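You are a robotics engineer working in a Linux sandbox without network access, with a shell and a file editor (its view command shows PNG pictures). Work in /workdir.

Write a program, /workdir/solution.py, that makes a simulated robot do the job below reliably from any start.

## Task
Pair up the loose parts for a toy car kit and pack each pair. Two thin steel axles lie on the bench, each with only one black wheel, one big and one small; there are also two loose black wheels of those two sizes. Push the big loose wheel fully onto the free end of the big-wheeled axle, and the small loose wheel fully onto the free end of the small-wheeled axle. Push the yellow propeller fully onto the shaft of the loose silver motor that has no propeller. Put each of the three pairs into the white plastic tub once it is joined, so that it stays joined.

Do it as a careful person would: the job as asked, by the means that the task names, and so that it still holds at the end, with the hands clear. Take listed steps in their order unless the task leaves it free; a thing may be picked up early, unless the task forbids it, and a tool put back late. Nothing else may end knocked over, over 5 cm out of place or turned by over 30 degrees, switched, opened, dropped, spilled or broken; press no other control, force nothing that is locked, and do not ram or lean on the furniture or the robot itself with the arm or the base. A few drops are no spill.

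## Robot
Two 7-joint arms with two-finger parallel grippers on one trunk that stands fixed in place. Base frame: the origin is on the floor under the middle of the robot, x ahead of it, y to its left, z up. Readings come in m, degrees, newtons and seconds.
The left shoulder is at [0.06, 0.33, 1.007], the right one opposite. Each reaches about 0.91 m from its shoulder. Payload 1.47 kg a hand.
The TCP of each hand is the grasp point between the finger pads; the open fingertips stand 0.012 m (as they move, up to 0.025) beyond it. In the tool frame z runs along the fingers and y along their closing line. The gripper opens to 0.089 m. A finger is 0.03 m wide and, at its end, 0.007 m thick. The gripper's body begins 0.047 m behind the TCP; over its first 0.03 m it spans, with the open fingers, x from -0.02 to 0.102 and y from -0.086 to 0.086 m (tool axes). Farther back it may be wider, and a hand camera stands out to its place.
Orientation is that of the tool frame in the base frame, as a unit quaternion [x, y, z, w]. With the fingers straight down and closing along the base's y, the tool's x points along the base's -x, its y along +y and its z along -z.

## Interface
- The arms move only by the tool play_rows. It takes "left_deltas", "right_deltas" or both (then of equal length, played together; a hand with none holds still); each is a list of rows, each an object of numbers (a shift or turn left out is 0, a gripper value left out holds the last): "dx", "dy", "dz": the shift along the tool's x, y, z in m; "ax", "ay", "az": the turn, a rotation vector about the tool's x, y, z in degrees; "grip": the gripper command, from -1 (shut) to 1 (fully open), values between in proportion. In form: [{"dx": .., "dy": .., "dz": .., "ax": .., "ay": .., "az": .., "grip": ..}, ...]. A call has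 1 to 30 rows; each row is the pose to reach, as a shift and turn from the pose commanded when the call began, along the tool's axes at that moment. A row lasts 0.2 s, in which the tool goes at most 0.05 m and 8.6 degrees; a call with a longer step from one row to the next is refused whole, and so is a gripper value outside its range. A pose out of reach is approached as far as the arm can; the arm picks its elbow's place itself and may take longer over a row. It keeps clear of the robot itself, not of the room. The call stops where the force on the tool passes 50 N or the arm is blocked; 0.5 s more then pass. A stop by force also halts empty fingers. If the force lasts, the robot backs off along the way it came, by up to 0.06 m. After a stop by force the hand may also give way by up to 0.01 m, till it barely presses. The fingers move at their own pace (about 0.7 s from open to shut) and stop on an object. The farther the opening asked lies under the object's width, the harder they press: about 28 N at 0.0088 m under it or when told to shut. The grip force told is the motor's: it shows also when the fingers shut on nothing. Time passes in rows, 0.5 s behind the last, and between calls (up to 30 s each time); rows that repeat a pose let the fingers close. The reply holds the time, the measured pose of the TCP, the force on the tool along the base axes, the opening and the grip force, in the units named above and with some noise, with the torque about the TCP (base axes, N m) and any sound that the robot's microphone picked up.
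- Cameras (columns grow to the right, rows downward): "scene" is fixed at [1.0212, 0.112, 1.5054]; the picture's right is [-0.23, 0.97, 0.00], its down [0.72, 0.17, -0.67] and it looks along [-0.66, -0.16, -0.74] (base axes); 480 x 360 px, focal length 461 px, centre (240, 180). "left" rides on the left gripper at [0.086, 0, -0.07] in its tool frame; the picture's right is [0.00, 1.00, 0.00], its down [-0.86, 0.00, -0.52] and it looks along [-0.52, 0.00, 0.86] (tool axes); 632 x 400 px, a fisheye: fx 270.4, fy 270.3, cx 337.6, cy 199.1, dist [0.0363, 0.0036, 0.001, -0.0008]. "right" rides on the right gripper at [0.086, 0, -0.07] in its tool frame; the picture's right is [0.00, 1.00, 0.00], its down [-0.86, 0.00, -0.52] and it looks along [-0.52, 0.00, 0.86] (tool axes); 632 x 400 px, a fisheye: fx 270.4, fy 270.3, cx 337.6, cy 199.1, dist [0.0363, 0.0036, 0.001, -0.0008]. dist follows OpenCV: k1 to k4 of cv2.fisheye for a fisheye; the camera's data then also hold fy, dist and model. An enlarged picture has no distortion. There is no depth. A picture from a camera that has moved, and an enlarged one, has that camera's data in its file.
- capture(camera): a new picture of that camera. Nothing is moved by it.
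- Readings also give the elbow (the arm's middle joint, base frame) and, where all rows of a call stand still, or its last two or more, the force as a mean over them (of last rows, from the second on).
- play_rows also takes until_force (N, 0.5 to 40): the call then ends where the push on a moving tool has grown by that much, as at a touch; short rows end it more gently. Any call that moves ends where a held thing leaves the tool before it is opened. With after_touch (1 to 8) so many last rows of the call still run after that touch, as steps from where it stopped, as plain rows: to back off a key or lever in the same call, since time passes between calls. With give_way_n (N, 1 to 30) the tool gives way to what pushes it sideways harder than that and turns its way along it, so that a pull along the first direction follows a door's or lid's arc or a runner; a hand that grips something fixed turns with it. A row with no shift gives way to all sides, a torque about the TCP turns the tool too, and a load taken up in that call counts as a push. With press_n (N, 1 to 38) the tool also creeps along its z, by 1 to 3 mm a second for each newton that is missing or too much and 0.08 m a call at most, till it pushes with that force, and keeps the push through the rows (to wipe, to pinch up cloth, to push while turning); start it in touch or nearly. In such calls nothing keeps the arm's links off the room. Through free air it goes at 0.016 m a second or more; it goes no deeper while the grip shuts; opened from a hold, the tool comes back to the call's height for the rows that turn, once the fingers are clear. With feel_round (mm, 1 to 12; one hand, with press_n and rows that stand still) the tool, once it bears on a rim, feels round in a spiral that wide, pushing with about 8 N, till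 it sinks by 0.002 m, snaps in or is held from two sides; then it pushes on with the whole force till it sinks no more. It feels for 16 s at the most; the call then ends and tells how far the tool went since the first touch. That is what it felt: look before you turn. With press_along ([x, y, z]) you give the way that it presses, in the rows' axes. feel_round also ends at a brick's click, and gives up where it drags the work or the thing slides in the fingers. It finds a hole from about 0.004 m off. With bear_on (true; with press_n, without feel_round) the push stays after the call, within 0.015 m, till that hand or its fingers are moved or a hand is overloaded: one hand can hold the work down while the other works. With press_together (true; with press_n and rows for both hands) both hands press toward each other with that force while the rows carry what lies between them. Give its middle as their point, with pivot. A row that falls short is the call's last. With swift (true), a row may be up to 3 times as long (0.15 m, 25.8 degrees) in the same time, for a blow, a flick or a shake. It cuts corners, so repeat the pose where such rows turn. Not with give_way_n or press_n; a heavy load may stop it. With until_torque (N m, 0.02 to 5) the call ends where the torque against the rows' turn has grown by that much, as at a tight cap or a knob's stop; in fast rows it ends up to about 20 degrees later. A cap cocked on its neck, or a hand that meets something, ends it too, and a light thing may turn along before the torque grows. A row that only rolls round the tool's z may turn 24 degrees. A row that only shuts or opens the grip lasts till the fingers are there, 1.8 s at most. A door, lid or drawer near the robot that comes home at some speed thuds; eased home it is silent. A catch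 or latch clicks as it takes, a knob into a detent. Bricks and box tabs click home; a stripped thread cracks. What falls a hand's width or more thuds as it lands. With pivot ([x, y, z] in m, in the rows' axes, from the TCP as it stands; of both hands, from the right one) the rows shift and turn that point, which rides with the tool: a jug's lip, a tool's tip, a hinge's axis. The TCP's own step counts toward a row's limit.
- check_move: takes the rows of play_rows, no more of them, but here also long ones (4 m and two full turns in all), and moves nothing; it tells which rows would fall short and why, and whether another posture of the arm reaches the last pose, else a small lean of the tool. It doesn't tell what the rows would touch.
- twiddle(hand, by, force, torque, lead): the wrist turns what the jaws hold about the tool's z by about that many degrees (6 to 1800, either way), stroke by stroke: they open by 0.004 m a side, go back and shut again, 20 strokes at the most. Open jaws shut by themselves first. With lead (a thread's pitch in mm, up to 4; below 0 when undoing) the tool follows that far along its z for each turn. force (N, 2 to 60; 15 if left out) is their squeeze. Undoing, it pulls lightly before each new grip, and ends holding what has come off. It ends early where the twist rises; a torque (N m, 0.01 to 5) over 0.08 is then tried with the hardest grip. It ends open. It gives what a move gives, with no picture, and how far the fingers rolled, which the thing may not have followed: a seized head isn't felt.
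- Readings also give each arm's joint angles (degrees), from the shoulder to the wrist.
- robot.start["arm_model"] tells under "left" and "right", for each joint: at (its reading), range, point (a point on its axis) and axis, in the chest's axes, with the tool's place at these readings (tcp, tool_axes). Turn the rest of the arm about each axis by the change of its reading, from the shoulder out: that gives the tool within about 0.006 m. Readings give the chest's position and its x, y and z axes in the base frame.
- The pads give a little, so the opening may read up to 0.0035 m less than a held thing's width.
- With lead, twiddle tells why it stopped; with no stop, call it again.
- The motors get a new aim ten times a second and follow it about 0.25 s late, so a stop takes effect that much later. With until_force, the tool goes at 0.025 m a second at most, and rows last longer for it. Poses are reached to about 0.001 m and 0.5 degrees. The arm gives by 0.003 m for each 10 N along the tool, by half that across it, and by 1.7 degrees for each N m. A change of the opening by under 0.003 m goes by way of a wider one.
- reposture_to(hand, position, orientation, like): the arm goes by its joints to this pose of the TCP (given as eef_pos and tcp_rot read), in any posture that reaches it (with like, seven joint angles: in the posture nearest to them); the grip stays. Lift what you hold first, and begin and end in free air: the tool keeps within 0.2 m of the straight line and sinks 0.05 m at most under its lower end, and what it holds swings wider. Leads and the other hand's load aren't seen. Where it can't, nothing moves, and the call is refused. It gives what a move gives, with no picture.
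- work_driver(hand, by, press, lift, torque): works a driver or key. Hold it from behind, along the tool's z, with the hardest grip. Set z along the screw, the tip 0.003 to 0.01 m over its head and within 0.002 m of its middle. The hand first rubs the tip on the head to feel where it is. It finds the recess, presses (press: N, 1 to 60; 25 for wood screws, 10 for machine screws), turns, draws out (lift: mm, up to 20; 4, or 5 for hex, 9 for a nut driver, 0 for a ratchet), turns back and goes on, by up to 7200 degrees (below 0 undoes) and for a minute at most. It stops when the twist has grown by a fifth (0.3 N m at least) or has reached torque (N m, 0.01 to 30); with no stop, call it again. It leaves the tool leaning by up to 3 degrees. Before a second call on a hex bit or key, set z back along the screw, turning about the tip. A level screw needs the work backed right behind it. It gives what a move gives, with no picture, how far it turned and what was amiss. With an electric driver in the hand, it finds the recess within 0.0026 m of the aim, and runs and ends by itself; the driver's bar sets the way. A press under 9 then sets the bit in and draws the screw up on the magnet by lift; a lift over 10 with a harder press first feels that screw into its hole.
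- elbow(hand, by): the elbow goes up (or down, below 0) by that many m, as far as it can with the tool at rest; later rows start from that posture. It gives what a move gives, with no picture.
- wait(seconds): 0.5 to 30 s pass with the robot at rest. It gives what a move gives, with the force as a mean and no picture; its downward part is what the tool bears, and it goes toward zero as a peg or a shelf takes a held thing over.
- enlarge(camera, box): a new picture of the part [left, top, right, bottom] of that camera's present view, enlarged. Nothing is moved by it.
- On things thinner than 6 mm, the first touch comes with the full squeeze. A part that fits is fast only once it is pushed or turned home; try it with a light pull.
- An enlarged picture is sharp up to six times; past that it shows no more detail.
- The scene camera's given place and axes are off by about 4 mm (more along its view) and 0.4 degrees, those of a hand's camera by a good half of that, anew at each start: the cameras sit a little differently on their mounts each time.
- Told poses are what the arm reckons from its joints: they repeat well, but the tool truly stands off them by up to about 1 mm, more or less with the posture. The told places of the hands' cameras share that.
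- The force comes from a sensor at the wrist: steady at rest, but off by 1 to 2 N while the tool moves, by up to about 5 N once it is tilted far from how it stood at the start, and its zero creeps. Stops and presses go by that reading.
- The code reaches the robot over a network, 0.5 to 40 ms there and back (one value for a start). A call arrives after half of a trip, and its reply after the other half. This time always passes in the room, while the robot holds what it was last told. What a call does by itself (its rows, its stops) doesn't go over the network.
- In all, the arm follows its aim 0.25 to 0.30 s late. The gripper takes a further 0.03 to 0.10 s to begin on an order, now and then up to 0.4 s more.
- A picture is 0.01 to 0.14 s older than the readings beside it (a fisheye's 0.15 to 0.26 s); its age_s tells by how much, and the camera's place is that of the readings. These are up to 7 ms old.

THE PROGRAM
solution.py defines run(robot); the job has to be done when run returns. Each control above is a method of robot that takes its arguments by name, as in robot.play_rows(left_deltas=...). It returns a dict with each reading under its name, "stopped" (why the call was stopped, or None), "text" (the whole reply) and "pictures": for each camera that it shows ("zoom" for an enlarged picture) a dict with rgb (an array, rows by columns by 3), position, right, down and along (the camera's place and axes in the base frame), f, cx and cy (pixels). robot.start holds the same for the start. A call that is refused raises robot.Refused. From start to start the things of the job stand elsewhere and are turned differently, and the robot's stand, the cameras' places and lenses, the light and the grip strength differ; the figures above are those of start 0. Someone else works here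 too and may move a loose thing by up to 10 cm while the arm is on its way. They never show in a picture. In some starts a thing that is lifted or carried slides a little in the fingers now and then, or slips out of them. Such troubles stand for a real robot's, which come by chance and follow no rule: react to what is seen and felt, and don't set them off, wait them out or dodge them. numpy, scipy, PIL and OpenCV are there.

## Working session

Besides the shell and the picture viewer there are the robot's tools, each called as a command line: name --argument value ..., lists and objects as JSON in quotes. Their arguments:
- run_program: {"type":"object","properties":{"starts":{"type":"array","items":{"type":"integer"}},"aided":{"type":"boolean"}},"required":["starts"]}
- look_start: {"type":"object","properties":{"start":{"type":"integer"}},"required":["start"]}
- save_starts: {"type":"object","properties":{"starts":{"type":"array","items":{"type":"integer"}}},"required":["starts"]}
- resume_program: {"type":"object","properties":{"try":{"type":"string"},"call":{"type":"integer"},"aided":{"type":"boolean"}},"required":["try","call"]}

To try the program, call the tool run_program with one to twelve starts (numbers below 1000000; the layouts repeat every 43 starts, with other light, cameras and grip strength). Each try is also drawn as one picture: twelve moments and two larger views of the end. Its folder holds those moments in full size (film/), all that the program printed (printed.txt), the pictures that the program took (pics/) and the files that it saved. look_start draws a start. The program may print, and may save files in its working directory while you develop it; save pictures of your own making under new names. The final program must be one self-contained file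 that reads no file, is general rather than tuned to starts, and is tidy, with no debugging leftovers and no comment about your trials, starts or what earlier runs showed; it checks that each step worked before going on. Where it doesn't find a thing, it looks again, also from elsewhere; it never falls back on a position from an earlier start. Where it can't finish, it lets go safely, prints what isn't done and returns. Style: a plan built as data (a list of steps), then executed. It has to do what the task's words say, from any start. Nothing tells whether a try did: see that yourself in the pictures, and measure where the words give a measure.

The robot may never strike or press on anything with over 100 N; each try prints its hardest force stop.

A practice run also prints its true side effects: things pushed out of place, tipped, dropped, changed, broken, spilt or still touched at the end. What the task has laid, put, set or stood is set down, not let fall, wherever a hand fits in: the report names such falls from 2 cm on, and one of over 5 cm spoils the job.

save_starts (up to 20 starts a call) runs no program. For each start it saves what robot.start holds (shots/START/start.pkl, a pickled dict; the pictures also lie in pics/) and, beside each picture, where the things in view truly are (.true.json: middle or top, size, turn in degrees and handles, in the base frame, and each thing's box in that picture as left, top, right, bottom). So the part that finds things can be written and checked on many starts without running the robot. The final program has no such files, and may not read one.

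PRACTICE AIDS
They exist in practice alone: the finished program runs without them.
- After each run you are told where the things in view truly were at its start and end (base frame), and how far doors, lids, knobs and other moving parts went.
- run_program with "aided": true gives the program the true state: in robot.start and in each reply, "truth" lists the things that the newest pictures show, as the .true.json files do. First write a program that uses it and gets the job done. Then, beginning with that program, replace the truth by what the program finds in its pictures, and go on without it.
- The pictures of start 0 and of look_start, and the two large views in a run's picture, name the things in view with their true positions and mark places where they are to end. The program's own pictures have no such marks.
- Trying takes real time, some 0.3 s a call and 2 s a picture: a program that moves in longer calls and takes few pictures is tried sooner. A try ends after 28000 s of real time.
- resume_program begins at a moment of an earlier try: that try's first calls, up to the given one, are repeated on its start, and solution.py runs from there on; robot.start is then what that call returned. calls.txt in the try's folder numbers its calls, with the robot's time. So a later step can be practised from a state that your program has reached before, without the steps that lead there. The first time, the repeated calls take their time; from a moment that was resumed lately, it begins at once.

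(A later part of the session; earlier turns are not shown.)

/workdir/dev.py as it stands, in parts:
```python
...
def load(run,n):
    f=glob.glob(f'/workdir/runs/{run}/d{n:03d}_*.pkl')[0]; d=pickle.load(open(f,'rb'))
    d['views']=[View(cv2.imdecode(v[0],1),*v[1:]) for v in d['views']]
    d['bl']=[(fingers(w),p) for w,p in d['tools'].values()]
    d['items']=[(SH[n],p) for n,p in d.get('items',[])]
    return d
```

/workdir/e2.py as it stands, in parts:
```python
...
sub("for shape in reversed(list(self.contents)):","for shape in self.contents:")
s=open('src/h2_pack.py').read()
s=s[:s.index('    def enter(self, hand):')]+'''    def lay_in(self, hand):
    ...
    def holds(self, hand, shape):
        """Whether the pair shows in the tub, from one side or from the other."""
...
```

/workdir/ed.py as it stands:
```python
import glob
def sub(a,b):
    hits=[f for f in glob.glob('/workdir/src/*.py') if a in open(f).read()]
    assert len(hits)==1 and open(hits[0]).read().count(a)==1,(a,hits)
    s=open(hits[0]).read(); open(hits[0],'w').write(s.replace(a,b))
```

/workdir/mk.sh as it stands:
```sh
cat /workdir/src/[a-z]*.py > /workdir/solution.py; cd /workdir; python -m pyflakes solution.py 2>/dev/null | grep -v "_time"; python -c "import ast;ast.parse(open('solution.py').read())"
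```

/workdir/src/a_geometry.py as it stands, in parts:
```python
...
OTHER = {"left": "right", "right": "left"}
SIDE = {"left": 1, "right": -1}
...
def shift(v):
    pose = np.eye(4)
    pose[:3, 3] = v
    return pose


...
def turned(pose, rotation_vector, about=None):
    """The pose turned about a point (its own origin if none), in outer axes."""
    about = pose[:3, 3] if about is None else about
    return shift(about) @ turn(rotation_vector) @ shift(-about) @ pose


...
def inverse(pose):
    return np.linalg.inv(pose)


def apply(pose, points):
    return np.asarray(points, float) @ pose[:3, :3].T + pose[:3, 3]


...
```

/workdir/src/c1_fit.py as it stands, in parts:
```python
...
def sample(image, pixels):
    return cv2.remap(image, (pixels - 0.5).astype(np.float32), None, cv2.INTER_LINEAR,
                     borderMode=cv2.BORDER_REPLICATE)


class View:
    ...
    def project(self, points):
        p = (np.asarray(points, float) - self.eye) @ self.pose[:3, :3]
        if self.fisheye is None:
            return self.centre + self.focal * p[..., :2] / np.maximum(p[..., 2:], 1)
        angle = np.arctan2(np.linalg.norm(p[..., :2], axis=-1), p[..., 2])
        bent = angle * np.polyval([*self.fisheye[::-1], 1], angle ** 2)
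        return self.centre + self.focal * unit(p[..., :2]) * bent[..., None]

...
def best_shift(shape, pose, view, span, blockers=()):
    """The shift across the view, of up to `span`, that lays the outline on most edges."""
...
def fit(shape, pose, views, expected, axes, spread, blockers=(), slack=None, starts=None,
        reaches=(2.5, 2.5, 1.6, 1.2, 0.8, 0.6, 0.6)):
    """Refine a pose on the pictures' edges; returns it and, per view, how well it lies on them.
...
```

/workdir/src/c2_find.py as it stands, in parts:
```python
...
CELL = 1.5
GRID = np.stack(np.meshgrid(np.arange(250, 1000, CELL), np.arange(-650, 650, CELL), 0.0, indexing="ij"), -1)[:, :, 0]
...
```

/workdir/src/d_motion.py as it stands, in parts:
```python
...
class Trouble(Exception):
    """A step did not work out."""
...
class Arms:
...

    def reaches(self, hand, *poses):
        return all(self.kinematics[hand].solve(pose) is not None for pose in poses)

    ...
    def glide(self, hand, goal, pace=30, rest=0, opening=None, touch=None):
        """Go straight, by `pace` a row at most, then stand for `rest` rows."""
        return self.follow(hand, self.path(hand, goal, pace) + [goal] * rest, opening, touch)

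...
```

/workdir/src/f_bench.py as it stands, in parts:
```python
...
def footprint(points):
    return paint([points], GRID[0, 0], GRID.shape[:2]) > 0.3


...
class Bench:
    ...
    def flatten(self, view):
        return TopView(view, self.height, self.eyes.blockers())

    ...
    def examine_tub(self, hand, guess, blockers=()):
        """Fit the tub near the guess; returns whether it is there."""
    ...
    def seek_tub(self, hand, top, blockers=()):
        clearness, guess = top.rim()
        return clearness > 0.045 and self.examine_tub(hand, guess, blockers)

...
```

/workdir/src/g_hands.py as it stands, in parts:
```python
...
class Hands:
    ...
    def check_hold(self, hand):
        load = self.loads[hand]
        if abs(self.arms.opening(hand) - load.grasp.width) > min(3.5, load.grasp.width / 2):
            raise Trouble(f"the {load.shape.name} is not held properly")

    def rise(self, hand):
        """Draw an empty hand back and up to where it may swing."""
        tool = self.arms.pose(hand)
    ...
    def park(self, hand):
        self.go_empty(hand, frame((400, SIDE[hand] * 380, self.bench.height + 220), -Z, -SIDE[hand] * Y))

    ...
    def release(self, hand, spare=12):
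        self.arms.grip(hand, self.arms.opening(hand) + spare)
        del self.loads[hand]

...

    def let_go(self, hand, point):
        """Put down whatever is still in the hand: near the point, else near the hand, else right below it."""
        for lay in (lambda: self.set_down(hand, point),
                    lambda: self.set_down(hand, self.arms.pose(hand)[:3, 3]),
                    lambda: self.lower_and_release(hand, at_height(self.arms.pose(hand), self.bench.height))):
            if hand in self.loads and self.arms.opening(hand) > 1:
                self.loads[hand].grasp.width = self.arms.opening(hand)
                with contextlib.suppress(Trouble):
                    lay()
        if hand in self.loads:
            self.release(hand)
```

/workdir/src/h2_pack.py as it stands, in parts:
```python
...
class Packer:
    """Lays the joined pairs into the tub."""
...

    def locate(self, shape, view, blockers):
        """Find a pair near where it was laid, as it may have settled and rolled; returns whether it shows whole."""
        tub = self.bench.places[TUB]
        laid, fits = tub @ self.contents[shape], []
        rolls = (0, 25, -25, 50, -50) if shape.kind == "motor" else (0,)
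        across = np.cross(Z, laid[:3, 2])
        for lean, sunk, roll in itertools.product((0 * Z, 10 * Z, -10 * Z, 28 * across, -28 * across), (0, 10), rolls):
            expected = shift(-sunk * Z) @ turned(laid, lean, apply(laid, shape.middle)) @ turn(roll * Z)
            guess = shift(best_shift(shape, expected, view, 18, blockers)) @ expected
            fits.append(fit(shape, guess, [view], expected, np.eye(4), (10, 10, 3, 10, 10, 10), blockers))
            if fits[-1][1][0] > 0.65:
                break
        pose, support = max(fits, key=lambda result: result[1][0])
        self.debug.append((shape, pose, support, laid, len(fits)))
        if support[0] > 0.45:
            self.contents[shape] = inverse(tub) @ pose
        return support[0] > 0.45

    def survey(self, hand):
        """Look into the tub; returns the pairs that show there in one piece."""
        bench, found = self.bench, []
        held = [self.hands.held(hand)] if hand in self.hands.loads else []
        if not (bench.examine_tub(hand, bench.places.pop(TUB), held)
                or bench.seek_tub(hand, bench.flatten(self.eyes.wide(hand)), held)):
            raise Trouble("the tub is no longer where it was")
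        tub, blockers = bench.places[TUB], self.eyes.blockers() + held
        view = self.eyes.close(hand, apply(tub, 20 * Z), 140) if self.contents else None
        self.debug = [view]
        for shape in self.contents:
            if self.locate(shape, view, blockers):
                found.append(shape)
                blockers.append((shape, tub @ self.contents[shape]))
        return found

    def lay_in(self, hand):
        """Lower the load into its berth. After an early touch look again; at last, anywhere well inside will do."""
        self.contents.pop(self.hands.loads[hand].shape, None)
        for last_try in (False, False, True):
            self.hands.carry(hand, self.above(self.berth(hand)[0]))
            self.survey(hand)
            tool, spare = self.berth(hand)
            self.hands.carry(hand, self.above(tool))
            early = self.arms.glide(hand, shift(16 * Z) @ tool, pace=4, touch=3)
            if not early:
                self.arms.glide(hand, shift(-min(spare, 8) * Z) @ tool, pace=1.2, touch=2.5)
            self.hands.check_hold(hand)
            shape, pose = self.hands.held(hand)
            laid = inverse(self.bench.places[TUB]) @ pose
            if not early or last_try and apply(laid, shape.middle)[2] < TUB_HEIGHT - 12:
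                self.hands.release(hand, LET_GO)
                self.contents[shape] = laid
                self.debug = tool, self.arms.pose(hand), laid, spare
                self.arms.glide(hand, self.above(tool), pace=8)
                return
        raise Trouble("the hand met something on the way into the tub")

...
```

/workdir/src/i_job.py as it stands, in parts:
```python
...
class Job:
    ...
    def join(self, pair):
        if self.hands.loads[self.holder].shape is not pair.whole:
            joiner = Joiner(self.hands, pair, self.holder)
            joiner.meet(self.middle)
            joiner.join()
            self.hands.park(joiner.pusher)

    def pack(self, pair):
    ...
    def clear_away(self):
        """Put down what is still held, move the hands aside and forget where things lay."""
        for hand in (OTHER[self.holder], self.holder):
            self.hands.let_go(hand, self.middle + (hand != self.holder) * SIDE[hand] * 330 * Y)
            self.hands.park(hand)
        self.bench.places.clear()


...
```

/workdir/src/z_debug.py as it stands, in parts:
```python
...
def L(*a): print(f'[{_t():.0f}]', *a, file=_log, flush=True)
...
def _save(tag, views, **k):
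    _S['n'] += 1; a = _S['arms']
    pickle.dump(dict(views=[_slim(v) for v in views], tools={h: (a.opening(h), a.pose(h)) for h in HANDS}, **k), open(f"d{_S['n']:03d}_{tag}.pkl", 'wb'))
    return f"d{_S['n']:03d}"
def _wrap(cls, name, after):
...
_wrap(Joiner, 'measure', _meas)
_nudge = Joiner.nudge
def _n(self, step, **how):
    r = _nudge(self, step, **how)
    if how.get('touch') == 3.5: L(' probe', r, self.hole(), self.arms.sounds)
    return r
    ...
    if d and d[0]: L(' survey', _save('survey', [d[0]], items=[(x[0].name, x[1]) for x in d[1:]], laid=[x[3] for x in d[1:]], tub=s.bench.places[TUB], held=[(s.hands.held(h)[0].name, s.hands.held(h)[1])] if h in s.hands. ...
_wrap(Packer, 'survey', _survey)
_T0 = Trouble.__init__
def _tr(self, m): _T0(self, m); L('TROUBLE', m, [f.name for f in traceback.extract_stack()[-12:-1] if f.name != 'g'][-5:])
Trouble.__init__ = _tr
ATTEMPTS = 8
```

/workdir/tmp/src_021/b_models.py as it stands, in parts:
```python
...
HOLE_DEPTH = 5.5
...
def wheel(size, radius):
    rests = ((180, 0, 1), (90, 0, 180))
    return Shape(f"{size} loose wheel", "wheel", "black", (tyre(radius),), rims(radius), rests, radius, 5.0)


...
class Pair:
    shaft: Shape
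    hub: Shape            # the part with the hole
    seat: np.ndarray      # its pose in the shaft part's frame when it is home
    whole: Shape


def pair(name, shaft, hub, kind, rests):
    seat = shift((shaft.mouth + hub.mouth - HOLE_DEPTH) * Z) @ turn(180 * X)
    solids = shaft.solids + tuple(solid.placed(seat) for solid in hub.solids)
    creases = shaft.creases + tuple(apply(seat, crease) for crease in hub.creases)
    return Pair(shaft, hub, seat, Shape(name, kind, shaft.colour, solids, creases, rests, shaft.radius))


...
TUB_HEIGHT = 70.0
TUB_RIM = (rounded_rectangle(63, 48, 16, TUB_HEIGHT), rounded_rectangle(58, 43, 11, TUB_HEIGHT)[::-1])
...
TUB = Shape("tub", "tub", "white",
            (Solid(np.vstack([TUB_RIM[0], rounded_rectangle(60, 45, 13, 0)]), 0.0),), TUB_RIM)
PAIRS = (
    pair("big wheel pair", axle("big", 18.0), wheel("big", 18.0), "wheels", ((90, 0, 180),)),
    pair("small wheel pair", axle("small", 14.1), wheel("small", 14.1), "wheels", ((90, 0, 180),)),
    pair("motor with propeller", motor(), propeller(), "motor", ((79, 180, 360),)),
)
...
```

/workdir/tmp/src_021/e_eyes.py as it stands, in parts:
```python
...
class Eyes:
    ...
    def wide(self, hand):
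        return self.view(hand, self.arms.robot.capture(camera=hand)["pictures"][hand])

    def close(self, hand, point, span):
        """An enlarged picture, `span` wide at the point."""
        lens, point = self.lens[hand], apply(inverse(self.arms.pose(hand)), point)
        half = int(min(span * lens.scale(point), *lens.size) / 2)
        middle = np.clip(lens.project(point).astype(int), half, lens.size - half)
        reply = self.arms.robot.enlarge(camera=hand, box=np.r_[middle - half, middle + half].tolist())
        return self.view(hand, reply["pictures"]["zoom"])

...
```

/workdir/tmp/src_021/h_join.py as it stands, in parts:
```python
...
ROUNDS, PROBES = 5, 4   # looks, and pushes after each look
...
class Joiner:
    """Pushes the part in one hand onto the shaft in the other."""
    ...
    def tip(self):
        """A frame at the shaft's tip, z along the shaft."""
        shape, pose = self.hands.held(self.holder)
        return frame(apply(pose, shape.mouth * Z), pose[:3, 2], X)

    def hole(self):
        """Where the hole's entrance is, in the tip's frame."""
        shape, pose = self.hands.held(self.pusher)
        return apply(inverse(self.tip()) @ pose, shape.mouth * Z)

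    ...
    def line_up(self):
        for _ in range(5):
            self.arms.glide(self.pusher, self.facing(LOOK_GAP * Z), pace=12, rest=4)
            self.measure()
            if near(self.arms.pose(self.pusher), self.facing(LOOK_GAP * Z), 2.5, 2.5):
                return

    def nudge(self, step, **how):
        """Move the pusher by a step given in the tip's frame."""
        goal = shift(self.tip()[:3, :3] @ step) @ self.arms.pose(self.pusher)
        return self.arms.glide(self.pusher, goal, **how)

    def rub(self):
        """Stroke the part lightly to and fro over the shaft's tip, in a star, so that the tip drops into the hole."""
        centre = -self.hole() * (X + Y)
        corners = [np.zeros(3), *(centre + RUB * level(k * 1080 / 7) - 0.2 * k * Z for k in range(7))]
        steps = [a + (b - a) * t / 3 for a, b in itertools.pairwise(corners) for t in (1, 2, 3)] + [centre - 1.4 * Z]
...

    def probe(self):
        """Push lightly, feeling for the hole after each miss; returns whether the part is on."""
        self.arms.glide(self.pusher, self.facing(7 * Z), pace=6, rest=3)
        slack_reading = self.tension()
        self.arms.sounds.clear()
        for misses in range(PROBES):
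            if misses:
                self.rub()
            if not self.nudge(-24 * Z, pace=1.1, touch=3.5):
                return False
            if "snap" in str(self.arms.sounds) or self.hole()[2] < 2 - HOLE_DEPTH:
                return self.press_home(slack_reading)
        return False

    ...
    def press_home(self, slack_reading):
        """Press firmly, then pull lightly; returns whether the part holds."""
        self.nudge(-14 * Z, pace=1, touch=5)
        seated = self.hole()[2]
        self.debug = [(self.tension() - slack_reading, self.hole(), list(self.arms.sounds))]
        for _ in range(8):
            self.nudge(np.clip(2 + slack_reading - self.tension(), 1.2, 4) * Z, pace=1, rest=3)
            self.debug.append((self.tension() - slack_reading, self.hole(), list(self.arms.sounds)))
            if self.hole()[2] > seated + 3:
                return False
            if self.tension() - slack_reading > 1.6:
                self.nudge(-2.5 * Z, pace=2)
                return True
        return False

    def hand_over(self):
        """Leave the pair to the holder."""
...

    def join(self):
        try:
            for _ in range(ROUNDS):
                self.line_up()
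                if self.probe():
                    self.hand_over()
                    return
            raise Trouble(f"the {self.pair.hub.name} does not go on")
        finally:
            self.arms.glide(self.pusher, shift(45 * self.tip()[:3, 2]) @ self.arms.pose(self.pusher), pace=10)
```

```bash
cd /workdir && grep -h "call" runs/*/log.txt | grep -v -E " (None|snap)$" | awk '{print $NF}' | sort | uniq -c; cat > e6.py <<'E'
from ed import sub
# --- light pushes, snap, inspection
sub('''    whole: Shape


def pair(name, shaft, hub, kind, rests):''','''    whole: Shape
    push: float           # newtons that the hub bears beside its hole without turning in the fingers


def pair(name, shaft, hub, kind, rests, push):''')
sub("solids, creases, rests, shaft.radius))","solids, creases, rests, shaft.radius), push)")
sub('''wheel("big", 18.0), "wheels", ((90, 0, 180),)),''','''wheel("big", 18.0), "wheels", ((90, 0, 180),), 3.0),''')
sub('''wheel("small", 14.1), "wheels", ((90, 0, 180),)),''','''wheel("small", 14.1), "wheels", ((90, 0, 180),), 3.0),''')
sub('''"motor", ((79, 180, 360),)),''','''"motor", ((79, 180, 360),), 1.5),''')
sub('''        for misses in range(PROBES):
            if misses:
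                self.rub()
            if not self.nudge(-24 * Z, pace=1.1, touch=3.5):
                return False
            if "snap" in str(self.arms.sounds) or self.hole()[2] < 2 - HOLE_DEPTH:
''','''        for _ in range(PROBES):
            if self.hole()[2] < 4:
                self.rub()
            if not self.nudge(-24 * Z, pace=1.1, touch=self.pair.push):
                return False
            if self.arms.heard("snap") or self.hole()[2] < 2 - HOLE_DEPTH:
''')
sub('''        """Press firmly, then pull lightly; returns whether the part holds."""
        self.nudge(-14 * Z, pace=1, touch=5)
        seated = self.hole()[2]
''','''        """Press till the part snaps home, then pull lightly; returns whether it holds."""
        for more in (2, 4):
            self.nudge(-14 * Z, pace=1, touch=self.pair.push + more)
            if self.arms.heard("snap") or self.hole()[2] < -2 * HOLE_DEPTH:
                break
        if not self.arms.heard("snap"):
            return False
        seated = self.hole()[2]
''')
sub('''            if self.hole()[2] > seated + 3:
''','''            if self.hole()[2] > seated + 3 or self.arms.heard("pop"):
''')
sub('''    def reaches(self, hand, *poses):''','''    def heard(self, sound):
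        return any(sound in report for report in self.sounds)

    def reaches(self, hand, *poses):''')
sub('''    def join(self):
        try:
            for _ in range(ROUNDS):
                self.line_up()
                if self.probe():
                    self.hand_over()
                    return
            raise Trouble(f"the {self.pair.hub.name} does not go on")
        finally:
            self.arms.glide(self.pusher, shift(45 * self.tip()[:3, 2]) @ self.arms.pose(self.pusher), pace=10)
''','''    def join(self):
        try:
            for _ in range(ROUNDS):
                self.line_up()
                if self.probe():
                    self.hand_over()
                    return
            raise Trouble(f"the {self.pair.hub.name} does not go on")
        finally:
            self.nudge(45 * Z, pace=10, rest=2)

    def inspect(self):
        """See that the part has stayed on the shaft, now that it is let go."""
        hub, blockers = self.pair.hub, self.eyes.blockers()
        expected = self.hands.held(self.holder)[1] @ self.pair.seat
        view = self.eyes.close(self.pusher, expected[:3, 3], 110)
        guess = shift(best_shift(hub, expected, view, 12, blockers)) @ expected
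        seen, support = fit(hub, guess, [view], expected, expected, (5, 5, 5, 5, 5, 10), blockers)
        self.debug = view, seen, support
        if support[0] < 0.45:
            raise Trouble(f"the {hub.name} does not show on its shaft")
''')
sub('''            joiner.join()
''','''            joiner.join()
            joiner.inspect()
''')
sub("    if how.get('touch') == 3.5: L(","    if how.get('touch') == self.pair.push: L(")
sub("_nudge = Joiner.nudge\n","_wrap(Joiner, 'inspect', lambda s, r: L(' inspect', _save('insp', [s.debug[0]], items=[(s.pair.hub.name, s.debug[1])]), s.debug[2]))\n_nudge = Joiner.nudge\n")
# --- tub check
s=open('src/h2_pack.py').read()
a=s.index('    def locate('); b=s.index('    def lay_in(')
s=s[:a]+'''    def locate(self, shape, view, blockers):
        """Find a wheel pair near where it was laid, as it may have rolled; returns whether it shows whole."""
        tub = self.bench.places[TUB]
        laid, fits = tub @ self.contents[shape], []
        for rolled, yaw in itertools.product((0, 20, -20), (0, 10, -10)):
            expected = shift(rolled * tub[:3, 1]) @ turned(laid, yaw * Z, apply(laid, shape.middle))
            guess = shift(best_shift(shape, expected, view, 18, blockers)) @ expected
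            fits.append(fit(shape, guess, [view], expected, np.eye(4), (10, 10, 3, 10, 10, 10), blockers))
            if fits[-1][1][0] > 0.6:
                break
        pose, support = max(fits, key=lambda result: result[1][0])
        self.debug.append((shape, pose, support, laid, len(fits)))
        if support[0] > 0.5:
            self.contents[shape] = inverse(tub) @ pose
        return support[0] > 0.5

    def yellow_area(self, view):
        """How many square millimetres of yellow show through the tub's opening."""
        opening = footprint(apply(self.bench.places[TUB], TUB_RIM[1]))
        _, green, blue = sample(view.tones, view.project(GRID + (self.bench.height + TUB_HEIGHT) * Z))[opening].T
        return np.sum(green - blue > np.median(green - blue) + 0.4) * CELL ** 2

    def survey(self, hand):
        """Look into the tub; returns the pairs that show there. Of the motor, grey on grey, the propeller tells."""
        bench, found = self.bench, []
        held = [self.hands.held(hand)] if hand in self.hands.loads else []
        if not (bench.examine_tub(hand, bench.places.pop(TUB), held)
                or bench.seek_tub(hand, bench.flatten(self.eyes.wide(hand)), held)):
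            raise Trouble("the tub is no longer where it was")
        tub, blockers = bench.places[TUB], self.eyes.blockers() + held
        view = self.eyes.close(hand, apply(tub, 20 * Z), 140) if self.contents else None
        self.debug = [view]
        for shape in self.contents:
            if self.yellow_area(view) > 60 if shape.kind == "motor" else self.locate(shape, view, blockers):
                found.append(shape)
                blockers.append((shape, tub @ self.contents[shape]))
        return found

'''+s[b:]
open('src/h2_pack.py','w').write(s)
sub("_wrap(Packer, 'survey', _survey)","_wrap(Packer, 'survey', _survey)\n_ya = Packer.yellow_area\ndef _y(self, v):\n    r = _ya(self, v); L(' yellow', r); return r\nPacker.yellow_area = _y")
sub('''            raise Trouble(f"the {load.shape.name} is not held properly")
''','''            raise Trouble(f"the {load.shape.name} is not held properly")
        if self.arms.heard("pop") and any(load.shape is p.whole for p in PAIRS):
            raise Trouble(f"the {load.shape.name} has come apart")
''')
# --- clean-up
sub('''        for hand in (OTHER[self.holder], self.holder):
            self.hands.let_go(hand, self.middle + (hand != self.holder) * SIDE[hand] * 330 * Y)
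            self.hands.park(hand)
        self.bench.places.clear()
''','''        self.arms.sounds.clear()
        self.hands.note_losses()
        for hand in 2 * (OTHER[self.holder], self.holder):
            with contextlib.suppress(Trouble):
                self.hands.let_go(hand, self.middle + (hand != self.holder) * SIDE[hand] * 330 * Y)
                self.hands.park(hand)
        self.bench.places.clear()
''')
sub('''    def let_go(self, hand, point):''','''    def note_losses(self):
        """Open a hand that has lost its load, and keep clear of where that may have landed."""
        for hand in [hand for hand in self.loads if self.arms.opening(hand) < 1]:
            below = self.held(hand)[1][:3, 3] * (X + Y)
            self.bench.bare &= np.linalg.norm(GRID - below, axis=2) > 45
            self.release(hand)

    def let_go(self, hand, point):''')
sub('''            if hand in self.loads and self.arms.opening(hand) > 1:
                self.loads[hand].grasp.width = self.arms.opening(hand)
                with contextlib.suppress(Trouble):
                    lay()
''','''            if hand in self.loads:
                self.loads[hand].grasp.width = self.arms.opening(hand)
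                with contextlib.suppress(Trouble):
                    lay()
                self.note_losses()
''')
E
python e6.py; sh mk.sh
```

```text
      1 'call']
      2 pop
```

```bash
cd /workdir && ls && wc -l src/*.py && cat mk.sh && cat lg.sh && cat src/a_geometry.py src/b_models.py
```

```text
ba.py
base.py
dev.py
e1.py
e2.py
e3.py
e4.py
e5.py
e6.py
ed.py
exp.py
fitprop.py
kin.py
lg.sh
mk.sh
mkres.py
mont.py
pics
runs
shots
show.py
solution.py
src
start0
summ.py
t1.py
t10.py
t2.py
t3.py
t4.py
t5.py
t6.py
t7.py
t8.py
t9.py
tb.py
tb2.py
tb3.py
tb4.py
tmp
   89 src/a_geometry.py
  168 src/b_models.py
  165 src/c1_fit.py
  133 src/c2_find.py
  160 src/d_motion.py
   45 src/e_eyes.py
  111 src/f_bench.py
  241 src/g_hands.py
  122 src/h2_pack.py
  179 src/h_join.py
  154 src/i_job.py
   72 src/z_debug.py
 1639 total
cat /workdir/src/[a-z]*.py > /workdir/solution.py; cd /workdir; python -m pyflakes solution.py 2>/dev/null | grep -v "_time"; python -c "import ast;ast.parse(open('solution.py').read())"
# lg.sh run [grep pattern]
sed -e 's/array//g; s/; the commanded pose[^[]*got//; s/the force on the tool changed by as much as was asked/touch/; s/  */ /g; s/\[ /[/g; s/np.float64//g' runs/$1/log.txt | grep -E "${2:-.}" | cut -c1-${3:-200}
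import contextlib
import functools
import itertools
from dataclasses import dataclass

import cv2
import numpy as np
from scipy.spatial import ConvexHull
from scipy.spatial.transform import Rotation

# ------------------------------------------------------------------ geometry
# Lengths are in millimetres and angles in degrees; a pose is a 4 x 4 matrix.

X, Y, Z = np.eye(3)
HANDS = ("left", "right")
OTHER = {"left": "right", "right": "left"}
SIDE = {"left": 1, "right": -1}


def unit(v):
    v = np.asarray(v, float)
    return v / np.maximum(np.linalg.norm(v, axis=-1, keepdims=True), 1e-12)


def shift(v):
    pose = np.eye(4)
    pose[:3, 3] = v
    return pose


def turn(rotation_vector):
    pose = np.eye(4)
    pose[:3, :3] = cv2.Rodrigues(np.radians(np.asarray(rotation_vector, float)))[0]
    return pose


def turned(pose, rotation_vector, about=None):
    """The pose turned about a point (its own origin if none), in outer axes."""
    about = pose[:3, 3] if about is None else about
    return shift(about) @ turn(rotation_vector) @ shift(-about) @ pose


def frame(origin, z_axis, x_hint):
    pose = shift(origin)
    z_axis = unit(z_axis)
    y_axis = unit(np.cross(z_axis, x_hint))
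    pose[:3, :3] = np.c_[np.cross(y_axis, z_axis), y_axis, z_axis]
    return pose


def inverse(pose):
    return np.linalg.inv(pose)


def apply(pose, points):
    return np.asarray(points, float) @ pose[:3, :3].T + pose[:3, 3]


def rotation_of(pose):
    return Rotation.from_matrix(pose[:3, :3]).as_rotvec(degrees=True)


def angle_between(a, b):
    return float(np.degrees(np.arccos(np.clip(unit(a) @ unit(b), -1, 1))))


def roll_of(pose):
    """The part of the pose's turn that is about its z."""
    return np.degrees(np.arctan2(pose[1, 0] - pose[0, 1], pose[0, 0] + pose[1, 1]))


def near(a, b, length, angle):
    step = inverse(a) @ b
    return np.linalg.norm(step[:3, 3]) < length and np.linalg.norm(rotation_of(step)) < angle


def level(yaw):
    return np.array([np.cos(np.radians(yaw)), np.sin(np.radians(yaw)), 0.0])


def at_height(pose, height):
    return shift((height - pose[2, 3]) * Z) @ pose


def finger_reach(opening):
    """How far the fingertips stand beyond the TCP; they swing on links."""
    return np.sqrt(55.0 ** 2 - (opening / 2 - 9.0) ** 2) - 29.5


# -------------------------------------------------------------------- shapes
# A part's z runs along its axis, toward the end that mates.


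class Solid:
    """A convex body; `weight` is how much its outline counts in a fit."""

    def __init__(self, points, weight=1.0):
        hull = ConvexHull(points)
        self.points = np.asarray(points, float)[hull.vertices]
        self.planes = np.unique(hull.equations.round(4), axis=0)
        self.weight = weight

    def placed(self, pose):
        return Solid(apply(pose, self.points), self.weight)

    def hides(self, eye, points, margin):
        """Which of the points lie behind or within this body, seen from the eye."""
        at_eye = self.planes[:, :3] @ eye + self.planes[:, 3] - margin
        rate = (points - eye) @ self.planes[:, :3].T + 1e-9
        crossing = -at_eye / rate
        enter = np.where(rate < 0, crossing, 0).max(axis=1)
        leave = np.where(rate > 0, crossing, 1).min(axis=1)
        return enter < np.minimum(leave, 1)


def circle(radius, z, count=40):
    a = np.linspace(0, 2 * np.pi, count, endpoint=False)
    return np.c_[radius * np.cos(a), radius * np.sin(a), np.full(count, float(z))]


def lathe(*profile, weight=1.0):
    return Solid(np.vstack([circle(radius, z) for radius, z in profile]), weight)


def rounded_rectangle(half_x, half_y, radius, z):
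    points = apply(turn(4.5 * Z), circle(radius, z))
    return points + np.sign(points) * [half_x - radius, half_y - radius, 0]


@dataclass(frozen=True, eq=False)
class Shape:
    name: str
    kind: str
    colour: str
    solids: tuple
    creases: tuple = ()   # closed edges that show besides the outline
    rests: tuple = ()     # ways to lie: z's angle from up, roll about z, yaw after which it repeats
    radius: float = 0.0   # of the round body
    mouth: float = 0.0    # z of the shaft's tip or of the hole's entrance

    @property
    def points(self):
        return np.vstack([solid.points for solid in self.solids])

    @property
    def middle(self):
        return (self.points[:, 2].min() + self.points[:, 2].max()) / 2 * Z

    def set_on(self, pose, height):
        """The pose raised or lowered till the shape rests at that height."""
        return shift((height - apply(pose, self.points)[:, 2].min()) * Z) @ pose


HOLE_DEPTH = 5.5
TYRE_WIDTH = 10.0
AXLE_TIP = 64.0


def tyre(radius):
    side = ((radius - 2.8, 5.0), (radius - 0.9, 4.5), (radius, 3.4))
    return lathe(*side, *((r, -z) for r, z in side))


def rims(radius):
    return circle(0.64 * radius, 4.9), circle(0.64 * radius, -4.9)


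def wheel(size, radius):
    rests = ((180, 0, 1), (90, 0, 180))
    return Shape(f"{size} loose wheel", "wheel", "black", (tyre(radius),), rims(radius), rests, radius, 5.0)


def axle(size, radius):
    rod = lathe((1, 5), (1, AXLE_TIP), weight=2.0)
    tip_down = 90 + np.degrees(np.arctan2(radius - 1, AXLE_TIP - 4))
    rests = ((90, 0, 360), (tip_down, 0, 360))
    return Shape(f"{size}-wheeled axle", "axle", "black", (tyre(radius), rod), rims(radius), rests, radius, AXLE_TIP)


def motor():
    can = lathe((12.9, -19), (13.7, -18.2), (13.7, 18.2), (12.9, 19))
    bearings = lathe((4.8, -21.2), (4.8, 21.2))
    rod = lathe((1, 21.2), (1, 33.2), weight=3.0)
    creases = (circle(13.4, 18.9), circle(13.4, -18.9))
    return Shape("motor", "motor", "silver", (can, bearings, rod), creases, ((90, 0, 360),), 13.7, 33.2)


def propeller():
    radius, half_width, rise = np.array([
        (4.5, 5.2, 3.7), (7, 7.1, 3.7), (10, 8.9, 3.7), (13, 10.3, 3.8), (16, 11.2, 3.8),
        (19, 11.7, 3.7), (22, 11.6, 3.6), (25, 11.0, 3.3), (28, 9.7, 2.8), (30, 8.4, 2.4),
        (32, 6.6, 1.8), (33.8, 4.2, 1.1), (34.2, 0, 0)]).T
    blade = Solid(np.vstack([np.c_[radius, side * half_width, side * rise + face]
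                             for side in (1, -1) for face in (-0.4, 0.2)]))
    hub = lathe((5.3, 5), (5.0, -1.5), (4.5, -3.6), (2.5, -4.8), weight=0.5)
    blades = [blade.placed(turn(120 * k * Z)) for k in range(3)]
    return Shape("propeller", "propeller", "yellow", (*blades, hub), (), ((180, 0, 120),), 34.2, 5.0)


@dataclass(frozen=True, eq=False)
class Pair:
    shaft: Shape
    hub: Shape            # the part with the hole
    seat: np.ndarray      # its pose in the shaft part's frame when it is home
    whole: Shape
    push: float           # newtons that the hub bears beside its hole without turning in the fingers


def pair(name, shaft, hub, kind, rests, push):
    seat = shift((shaft.mouth + hub.mouth - HOLE_DEPTH) * Z) @ turn(180 * X)
    solids = shaft.solids + tuple(solid.placed(seat) for solid in hub.solids)
    creases = shaft.creases + tuple(apply(seat, crease) for crease in hub.creases)
    return Pair(shaft, hub, seat, Shape(name, kind, shaft.colour, solids, creases, rests, shaft.radius), push)


def fingers(opening):
    """The two fingers and, without an outline, their links and the palm, in the tool's frame."""
    tip = finger_reach(opening)
    solids = [Solid(list(itertools.product((-29, 29), (-50, 50), (-47, -65))), 0)]
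    for side in (1, -1):
        for inner, outer, half_width, start, end, weight in (
                (0, 2.5, 14.5, 2, 42, 1), (2.5, 7.4, 14.7, -0.4, 42, 1),
                (7, 11.5, 7.6, 10.5, 42, 1), (0, 25, 15, 37, 60, 0)):
            face = rounded_rectangle(half_width, (end - start) / 2, 4, 0)
            z = face[:, 1] + tip - (start + end) / 2
            solids.append(Solid(np.vstack([np.c_[face[:, 0], np.full(len(z), side * (opening / 2 + y)), z]
                                           for y in (inner, outer)]), weight))
    return Shape("fingers", "fingers", "black", tuple(solids))


@functools.lru_cache(maxsize=None)
def hand_points(opening):
    """Points spread over the hand and its camera, in the tool's frame."""
    tip, half = finger_reach(opening), opening / 2
    tiers = ((-15, 15, half, half + 7.5, tip), (-12, 12, half, half + 10, tip - 5), (-8, 8, half, half + 12, tip - 10),
             (-15, 15, half, half + 19, tip - 44), (-15, 15, half, half + 30, tip - 55),
             (-14, 2, half, 51 + 0.3 * opening, -35), (-14, 2, half, 52 + 0.45 * opening, -41),
             (-28, 28, 0, 50, -47), (35, 103, 0, 13, -56), (-70, 112, 0, 18, -80),
             (-36, 36, 0, 50, -110), (-42, 42, 0, 50, -160), (-50, 50, 0, 50, -220))
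    return np.array([(x, side * y, z) for back, front, inner, outer, z in tiers for side in (1, -1)
                     for x in np.linspace(back, front, int((front - back) / 8) + 2)
                     for y in np.linspace(inner, outer, int((outer - inner) / 8) + 2)])


TUB_HEIGHT = 70.0
TUB_RIM = (rounded_rectangle(63, 48, 16, TUB_HEIGHT), rounded_rectangle(58, 43, 11, TUB_HEIGHT)[::-1])
TUB_FLOOR = rounded_rectangle(55, 40, 11, 2.5)
TUB = Shape("tub", "tub", "white",
            (Solid(np.vstack([TUB_RIM[0], rounded_rectangle(60, 45, 13, 0)]), 0.0),), TUB_RIM)
PAIRS = (
    pair("big wheel pair", axle("big", 18.0), wheel("big", 18.0), "wheels", ((90, 0, 180),), 3.0),
    pair("small wheel pair", axle("small", 14.1), wheel("small", 14.1), "wheels", ((90, 0, 180),), 3.0),
    pair("motor with propeller", motor(), propeller(), "motor", ((79, 180, 360),), 1.5),
)
PARTS = tuple(shape for p in PAIRS for shape in (p.shaft, p.hub, p.whole))
```

```bash
cd /workdir && cat src/c1_fit.py src/c2_find.py
```

```text
# ------------------------------------------------- fitting shapes to pictures


def blur(image, sigma):
    return cv2.GaussianBlur(image, (0, 0), sigma)


def sample(image, pixels):
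    return cv2.remap(image, (pixels - 0.5).astype(np.float32), None, cv2.INTER_LINEAR,
                     borderMode=cv2.BORDER_REPLICATE)


class View:
    """A picture with its camera."""

    def __init__(self, rgb, pose, focal, centre, fisheye=None):
        self.rgb, self.pose, self.fisheye = rgb, pose, fisheye
        self.focal, self.centre = np.array(focal, float), np.array(centre, float)
        self.size = np.array(rgb.shape[1::-1])
        self.eye = pose[:3, 3]
        self.tones = blur(np.log(rgb.astype(np.float32) + 20), 0.9)

    @classmethod
    def of(cls, picture, correction):
        pose = frame(1000 * np.array(picture["position"]), picture["along"], picture["right"])
        return cls(picture["rgb"], correction @ pose, (picture["f"], picture.get("fy", picture["f"])),
                   (picture["cx"], picture["cy"]),
                   picture["dist"] if picture.get("model") == "fisheye" else None)

    def project(self, points):
        p = (np.asarray(points, float) - self.eye) @ self.pose[:3, :3]
        if self.fisheye is None:
            return self.centre + self.focal * p[..., :2] / np.maximum(p[..., 2:], 1)
        angle = np.arctan2(np.linalg.norm(p[..., :2], axis=-1), p[..., 2])
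        bent = angle * np.polyval([*self.fisheye[::-1], 1], angle ** 2)
        return self.centre + self.focal * unit(p[..., :2]) * bent[..., None]

    def shows(self, points):
        pixels = self.project(points)
        ahead = unit(points - self.eye) @ self.pose[:3, 2] > 0.5
        return ahead & ((pixels > 4) & (pixels < self.size - 4)).all(axis=-1)

    def scale(self, point):
        """Pixels to the millimetre at that place."""
        return self.focal[0] / np.linalg.norm(point - self.eye)


def outline(shape, pose, view, blockers=()):
    """Points on the shape's visible edges, with their normals in the picture and weights."""
    loops = [(crease, 1.0) for crease in shape.creases]
    for solid in shape.solids:
        if solid.weight:
            pixels = view.project(apply(pose, solid.points)).astype(np.float32)
            loops.append((solid.points[cv2.convexHull(pixels, returnPoints=False).ravel()], solid.weight))
    rows = []
    for loop, weight in loops:
        loop = np.vstack([loop, loop[:1]])
        sides = np.diff(view.project(apply(pose, loop)), axis=0)
        run = np.r_[0, np.cumsum(np.linalg.norm(sides, axis=1))]
        at = np.arange(0.5, run[-1], max(4.0, run[-1] / 400))
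        along = unit(sides)[np.searchsorted(run, at) - 1]
        points = np.stack([np.interp(at, run, column) for column in loop.T], axis=1)
        rows.append(np.c_[points, along[:, 1], -along[:, 0], np.full(len(at), weight)])
    rows = np.vstack(rows)
    points = apply(pose, rows[:, :3])
    seen = view.shows(points)
    for body, place, margin in [(shape, pose, -0.15), *((b, p, 1.0) for b, p in blockers)]:
        eye, local = apply(inverse(place), view.eye), apply(inverse(place), points)
        for solid in body.solids:
            seen[seen] = ~solid.hides(eye, local[seen], margin)
    return points[seen], rows[seen, 3:5], rows[seen, 5]


def edge_strength(shape, view, pixels, normals, reach):
    """How edge-like the picture is, 0 to 1, at each pixel step along each normal."""
    steps = np.arange(-reach - 1, reach + 2)[None, :, None]
    tangents = normals[:, None, ::-1] * [1, -1]
    tones = np.mean([sample(view.tones, pixels[:, None] + steps * normals[:, None] + aside * tangents)
                     for aside in (-3, -1, 1, 3)], axis=0)
    change = tones[:, 2:] - tones[:, :-2]
    if shape.colour == "yellow":
        contrast = np.maximum(change[..., 2] - change[..., 1], 0)
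    elif shape.colour == "white":
        contrast = 2 * np.maximum(change.mean(axis=2), 0)
    else:
        grey = change.mean(axis=2)
        contrast = np.hypot(grey, 2 * (change[..., 0] - grey))
    return contrast / (contrast + 0.1)


def nearest_edges(strength, reach):
    """For each profile: the offset of the best edge near its middle, and its strength."""
    steps = np.arange(-reach + 1, reach)
    before, here, after = strength[:, :-2], strength[:, 1:-1], strength[:, 2:]
    peaks = np.where((here >= before) & (here > after), here, 0)
    best = np.arange(len(here)), np.argmax(peaks * np.exp(-(steps / reach) ** 2), axis=1)
    between = (after - before)[best] / np.maximum(2 * (2 * here - before - after)[best], 1e-6)
    return steps[best[1]] + np.clip(between, -0.5, 0.5), peaks[best]


def best_shift(shape, pose, view, span, blockers=()):
    """The shift across the view, of up to `span`, that lays the outline on most edges."""
    points, normals, weights = outline(shape, pose, view, blockers)
    if len(points) < 10:
        return np.zeros(3)
    scale = view.scale(pose[:3, 3])
    reach = int(span * scale) + 1
    strength = edge_strength(shape, view, view.project(points), normals, reach) ** 2
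    strength = cv2.dilate(strength, np.ones((1, 3)))
    grid = np.array([g for g in itertools.product(np.arange(-reach, reach + 1, 1.5), repeat=2)
                     if np.hypot(*g) <= reach])
    columns = np.rint(grid @ normals.T).astype(int) + reach
    score = strength[np.arange(len(points)), columns] @ weights * (1 - 0.1 * np.hypot(*grid.T) / reach)
    return view.pose[:3, :2] @ grid[np.argmax(score)] / scale


def fit(shape, pose, views, expected, axes, spread, blockers=(), slack=None, starts=None,
        reaches=(2.5, 2.5, 1.6, 1.2, 0.8, 0.6, 0.6)):
    """Refine a pose on the pictures' edges; returns it and, per view, how well it lies on them.

    `spread` tells how far the pose may stray from `expected`, along and about `axes`.
    `slack` gives each view a 3 x 3 matrix: the ways in which its camera may be misplaced.
    """
    count = len(views)
    slack = slack or [0.3 * np.eye(3)] * count
    offsets = np.zeros((count, 3)) if starts is None else np.array(starts, float)
    stiffness = np.kron(np.eye(2), axes[:3, :3].T) / np.array(spread, float)[:, None]
    support = np.zeros(count)
    for reach_mm in reaches:
        origin = pose[:3, 3]
        prior = np.zeros((6 + 3 * count,) * 2)
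        prior[:6, :6] = stiffness
        rows, misses, trust = [np.zeros((0, len(prior)))], [[]], [[]]
        for k, view in enumerate(views):
            own = slice(6 + 3 * k, 9 + 3 * k)
            prior[own, own] = np.linalg.inv(slack[k])
            moved = shift(offsets[k])
            points, normals, weights = outline(shape, moved @ pose, view, blockers)
            support[k] = 0
            if len(points) < 10:
                continue
            pixels, scale = view.project(points), view.scale(origin)
            reach = max(3, int(reach_mm * scale + 1))
            miss, strength = nearest_edges(edge_strength(shape, view, pixels, normals, reach), reach)
            slope = np.stack([((view.project(points + 0.01 * e) - pixels) * normals).sum(axis=1)
                              for e in (X, Y, Z)], axis=1) / (0.01 * scale)
            row = np.zeros((len(points), len(prior)))
            row[:, :3] = row[:, own] = slope
            row[:, 3:6] = np.radians(np.cross(points - offsets[k] - origin, slope))
            clear = np.clip((strength - 0.2) / 0.3, 0, 1)
            rows.append(row)
            misses.append(miss / scale)
            trust.append(weights * clear)
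            support[k] = np.average(clear * np.exp(-(miss / max(2.0, 0.6 * scale)) ** 2), weights=weights)
        rows, misses, trust = np.vstack(rows), np.concatenate(misses), np.concatenate(trust)
        strayed = np.r_[origin - expected[:3, 3], rotation_of(pose @ inverse(expected)), offsets.ravel()]
        step = np.zeros(len(prior))
        for tolerance in reach_mm * np.array([1.0, 0.5, 0.3, 0.3]):
            weighted = rows.T * (10 * trust / (1 + ((misses - rows @ step) / tolerance) ** 2))
            step = np.linalg.solve(weighted @ rows + prior.T @ prior, weighted @ misses - prior.T @ prior @ strayed)
        pose = shift(step[:3]) @ turned(pose, step[3:6])
        offsets += step[6:].reshape(-1, 3)
    return pose, support


# ------------------------------------------------ finding things on the bench

CELL = 1.5
GRID = np.stack(np.meshgrid(np.arange(250, 1000, CELL), np.arange(-650, 650, CELL), 0.0, indexing="ij"), -1)[:, :, 0]


def bench_height(first, second):
    """The height at which two views of the bench's grain, side by side, agree; None if they do nowhere."""
    ground = GRID[::2, ::2]

    def agreement(height):
        seen = first.shows(ground + height * Z) & second.shows(ground + height * Z)
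        a, b = (sample(view.tones[..., 1], view.project(ground + height * Z)) for view in (first, second))
        a, b = (np.tanh(20 * (tone - cv2.blur(tone, (9, 1))))[seen] for tone in (a, b))
        return a @ b / np.sqrt((a @ a) * (b @ b) + 1e4)

    height = max(np.arange(600, first.eye[2] - 200, 3), key=agreement)
    return float(height) if agreement(height) > 0.15 else None


def paint(outlines, corner, size):
    """A map of `size` cells from `corner` on, with the convex outlines filled in."""
    fine = np.zeros(3 * np.array(size), np.uint8)
    for points in outlines:
        corners = 16 * (3 * (points - corner)[:, 1::-1] / CELL + 1)
        cv2.fillConvexPoly(fine, cv2.convexHull(corners.astype(np.int32)), 255, shift=4)
    return cv2.resize(fine, (size[1], size[0]), interpolation=cv2.INTER_AREA).astype(np.float32) / 255


def disc(diameter):
    cells = int(diameter / CELL) | 1
    return cv2.getStructuringElement(cv2.MORPH_ELLIPSE, (cells, cells))


class TopView:
    """A picture laid flat on the bench, where things stand out by their hue from the wood."""

    def __init__(self, view, height, blockers):
        self.view, self.height, self.blockers = view, height, blockers
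        self.tones, self.seen = self.layer(height)
        hue = -np.diff(self.tones, axis=2)
        shown = hue[self.seen]
        wood = np.median(shown[shown[:, 0] >= np.percentile(shown[:, 0], 65)], axis=0)
        bare = (self.seen & (np.linalg.norm(hue - wood, axis=2) < 0.18)).astype(np.float32)
        nearby = blur(self.tones * bare[..., None], 12) / np.maximum(blur(bare, 12), 1e-3)[..., None]
        self.tones -= nearby
        self.unlike = np.linalg.norm(np.diff(self.tones, axis=2), axis=2)
        self.unlike[blur(bare, 12) < 0.05] = 0.3
        self.unlike[~self.seen] = 0
        self.covered = cv2.morphologyEx((self.unlike > 0.13).astype(np.uint8), cv2.MORPH_OPEN, disc(8))

    def layer(self, height):
        """The tones on a level plane, and where it is seen well."""
        points = GRID + height * Z
        seen = self.view.shows(points) & (unit(self.view.eye - points)[..., 2] > 0.65)
        for body, pose in self.blockers:
            seen &= ~self.hidden_by(body, pose, height)
        return sample(self.view.tones, self.view.project(points)), seen

    def shadows(self, shape, pose, height):
        rays = [apply(pose, solid.points) - self.view.eye for solid in shape.solids]
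        return [self.view.eye + ray * (height - self.view.eye[2]) / np.minimum(ray[:, 2:], -1) for ray in rays]

    def hidden_by(self, shape, pose, height):
        shadow = paint(self.shadows(shape, pose, height), GRID[0, 0], GRID.shape[:2])
        return cv2.dilate(shadow, disc(14)) > 0

    def rim(self):
        """Where a bright ring of the tub's size shows best: how clearly, and the tub's pose there."""
        tones, seen = self.layer(self.height + TUB_HEIGHT)
        ridges = np.clip(tones[..., 2] - blur(tones[..., 2], 4), -0.1, 0.15) * seen
        matches = []
        for yaw in range(0, 180, 4):
            outer, inner = (paint([apply(turn(yaw * Z), rim)], -55 * CELL * (X + Y), (111, 111)) for rim in TUB_RIM)
            ring = blur(outer - inner, 1)
            _, score, _, (column, row) = cv2.minMaxLoc(cv2.filter2D(ridges, -1, ring / ring.sum()))
            matches.append((score, shift(GRID[row, column] + self.height * Z) @ turn(yaw * Z)))
        return max(matches, key=lambda match: match[0])

    def blobs(self):
        """Patches of about a part's size that are wholly in view, as (middle, cells)."""
        count, labels, stats, centres = cv2.connectedComponentsWithStats(self.covered)
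        cut_off = np.unique(labels[cv2.erode(self.seen.astype(np.uint8), disc(6)) == 0])
        return [(GRID[0, 0] + [*CELL * centres[k, ::-1], self.height], labels == k) for k in range(1, count)
                if k not in cut_off and 150 < stats[k, cv2.CC_STAT_AREA] * CELL ** 2 < 6000]

    def match(self, shape, spot, cover):
        """The shape's best way to lie near the spot: the area it explains, how cleanly, and its pose."""
        best, play = (0, 0, None), 16
        ray = spot - self.view.eye
        for tilt, roll, period in shape.rests:
            for yaw in np.arange(0, period, 3):
                pose = shape.set_on(turn(yaw * Z) @ turn(tilt * Y) @ turn(roll * Z), self.height)
                pose[:3, 3] = self.view.eye + ray * (pose[2, 3] - self.view.eye[2]) / ray[2]
                outlines = self.shadows(shape, pose, self.height)
                cells = ((np.vstack(outlines) - GRID[0, 0])[:, :2] / CELL).astype(int)
                low, high = cells.min(axis=0) - 5, cells.max(axis=0) + 7
                if (low < play).any() or (high + play > cover.shape).any():
                    continue
                model = blur(paint(outlines, GRID[tuple(low)], high - low), 0.7)
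                window = cover[low[0] - play:high[0] + play, low[1] - play:high[1] + play]
                _, overlap, _, (column, row) = cv2.minMaxLoc(cv2.matchTemplate(window, model, cv2.TM_CCORR))
                area = (model ** 2).sum()
                explained = 2.5 * overlap - area
                if explained > best[0]:
                    misfit = window[row:row + model.shape[0], column:column + model.shape[1]] - model
                    misfit = (misfit[cv2.dilate(model, disc(14)) > 0.2] ** 2).sum()
                    moved = shift(CELL * np.array([row - play, column - play, 0]))
                    best = (explained, 1 - misfit / area, moved @ pose)
        return best

    def recognise(self, point, shapes):
        """Which of the shapes lies near that point, with its pose; empty if none does."""
        blobs = [blob for blob in self.blobs() if np.linalg.norm(blob[0] - point) < 45]
        if not blobs:
            return {}
        spot, cells = min(blobs, key=lambda blob: np.linalg.norm(blob[0] - point))
        _, green, blue = self.tones[cells].T
        share = {"yellow": np.mean(green - blue > 0.35), "black": np.mean(green < -0.1),
                 "silver": np.mean((green - blue < 0.1) & (blue > 0))}
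        cover = np.clip(1.15 * self.unlike / np.percentile(self.unlike[cells], 25) - 0.15, 0, 1)
        cover = blur(cover.astype(np.float32), 0.7)
        matches = [(*self.match(shape, spot, cover), shape) for shape in shapes if share[shape.colour] > 0.15]
        self.debug = matches, share, None
        matches = [match for match in matches if match[1] > 0.7]
        if not matches:
            return {}
        _, _, guess, shape = max(matches, key=lambda match: match[0])
        pose, support = fit(shape, guess, [self.view], guess, np.eye(4), (3, 3, 1, 2, 2, 4), self.blockers)
        self.debug = matches, share, support
        return {shape: pose} if support[0] > 0.45 else {}
```

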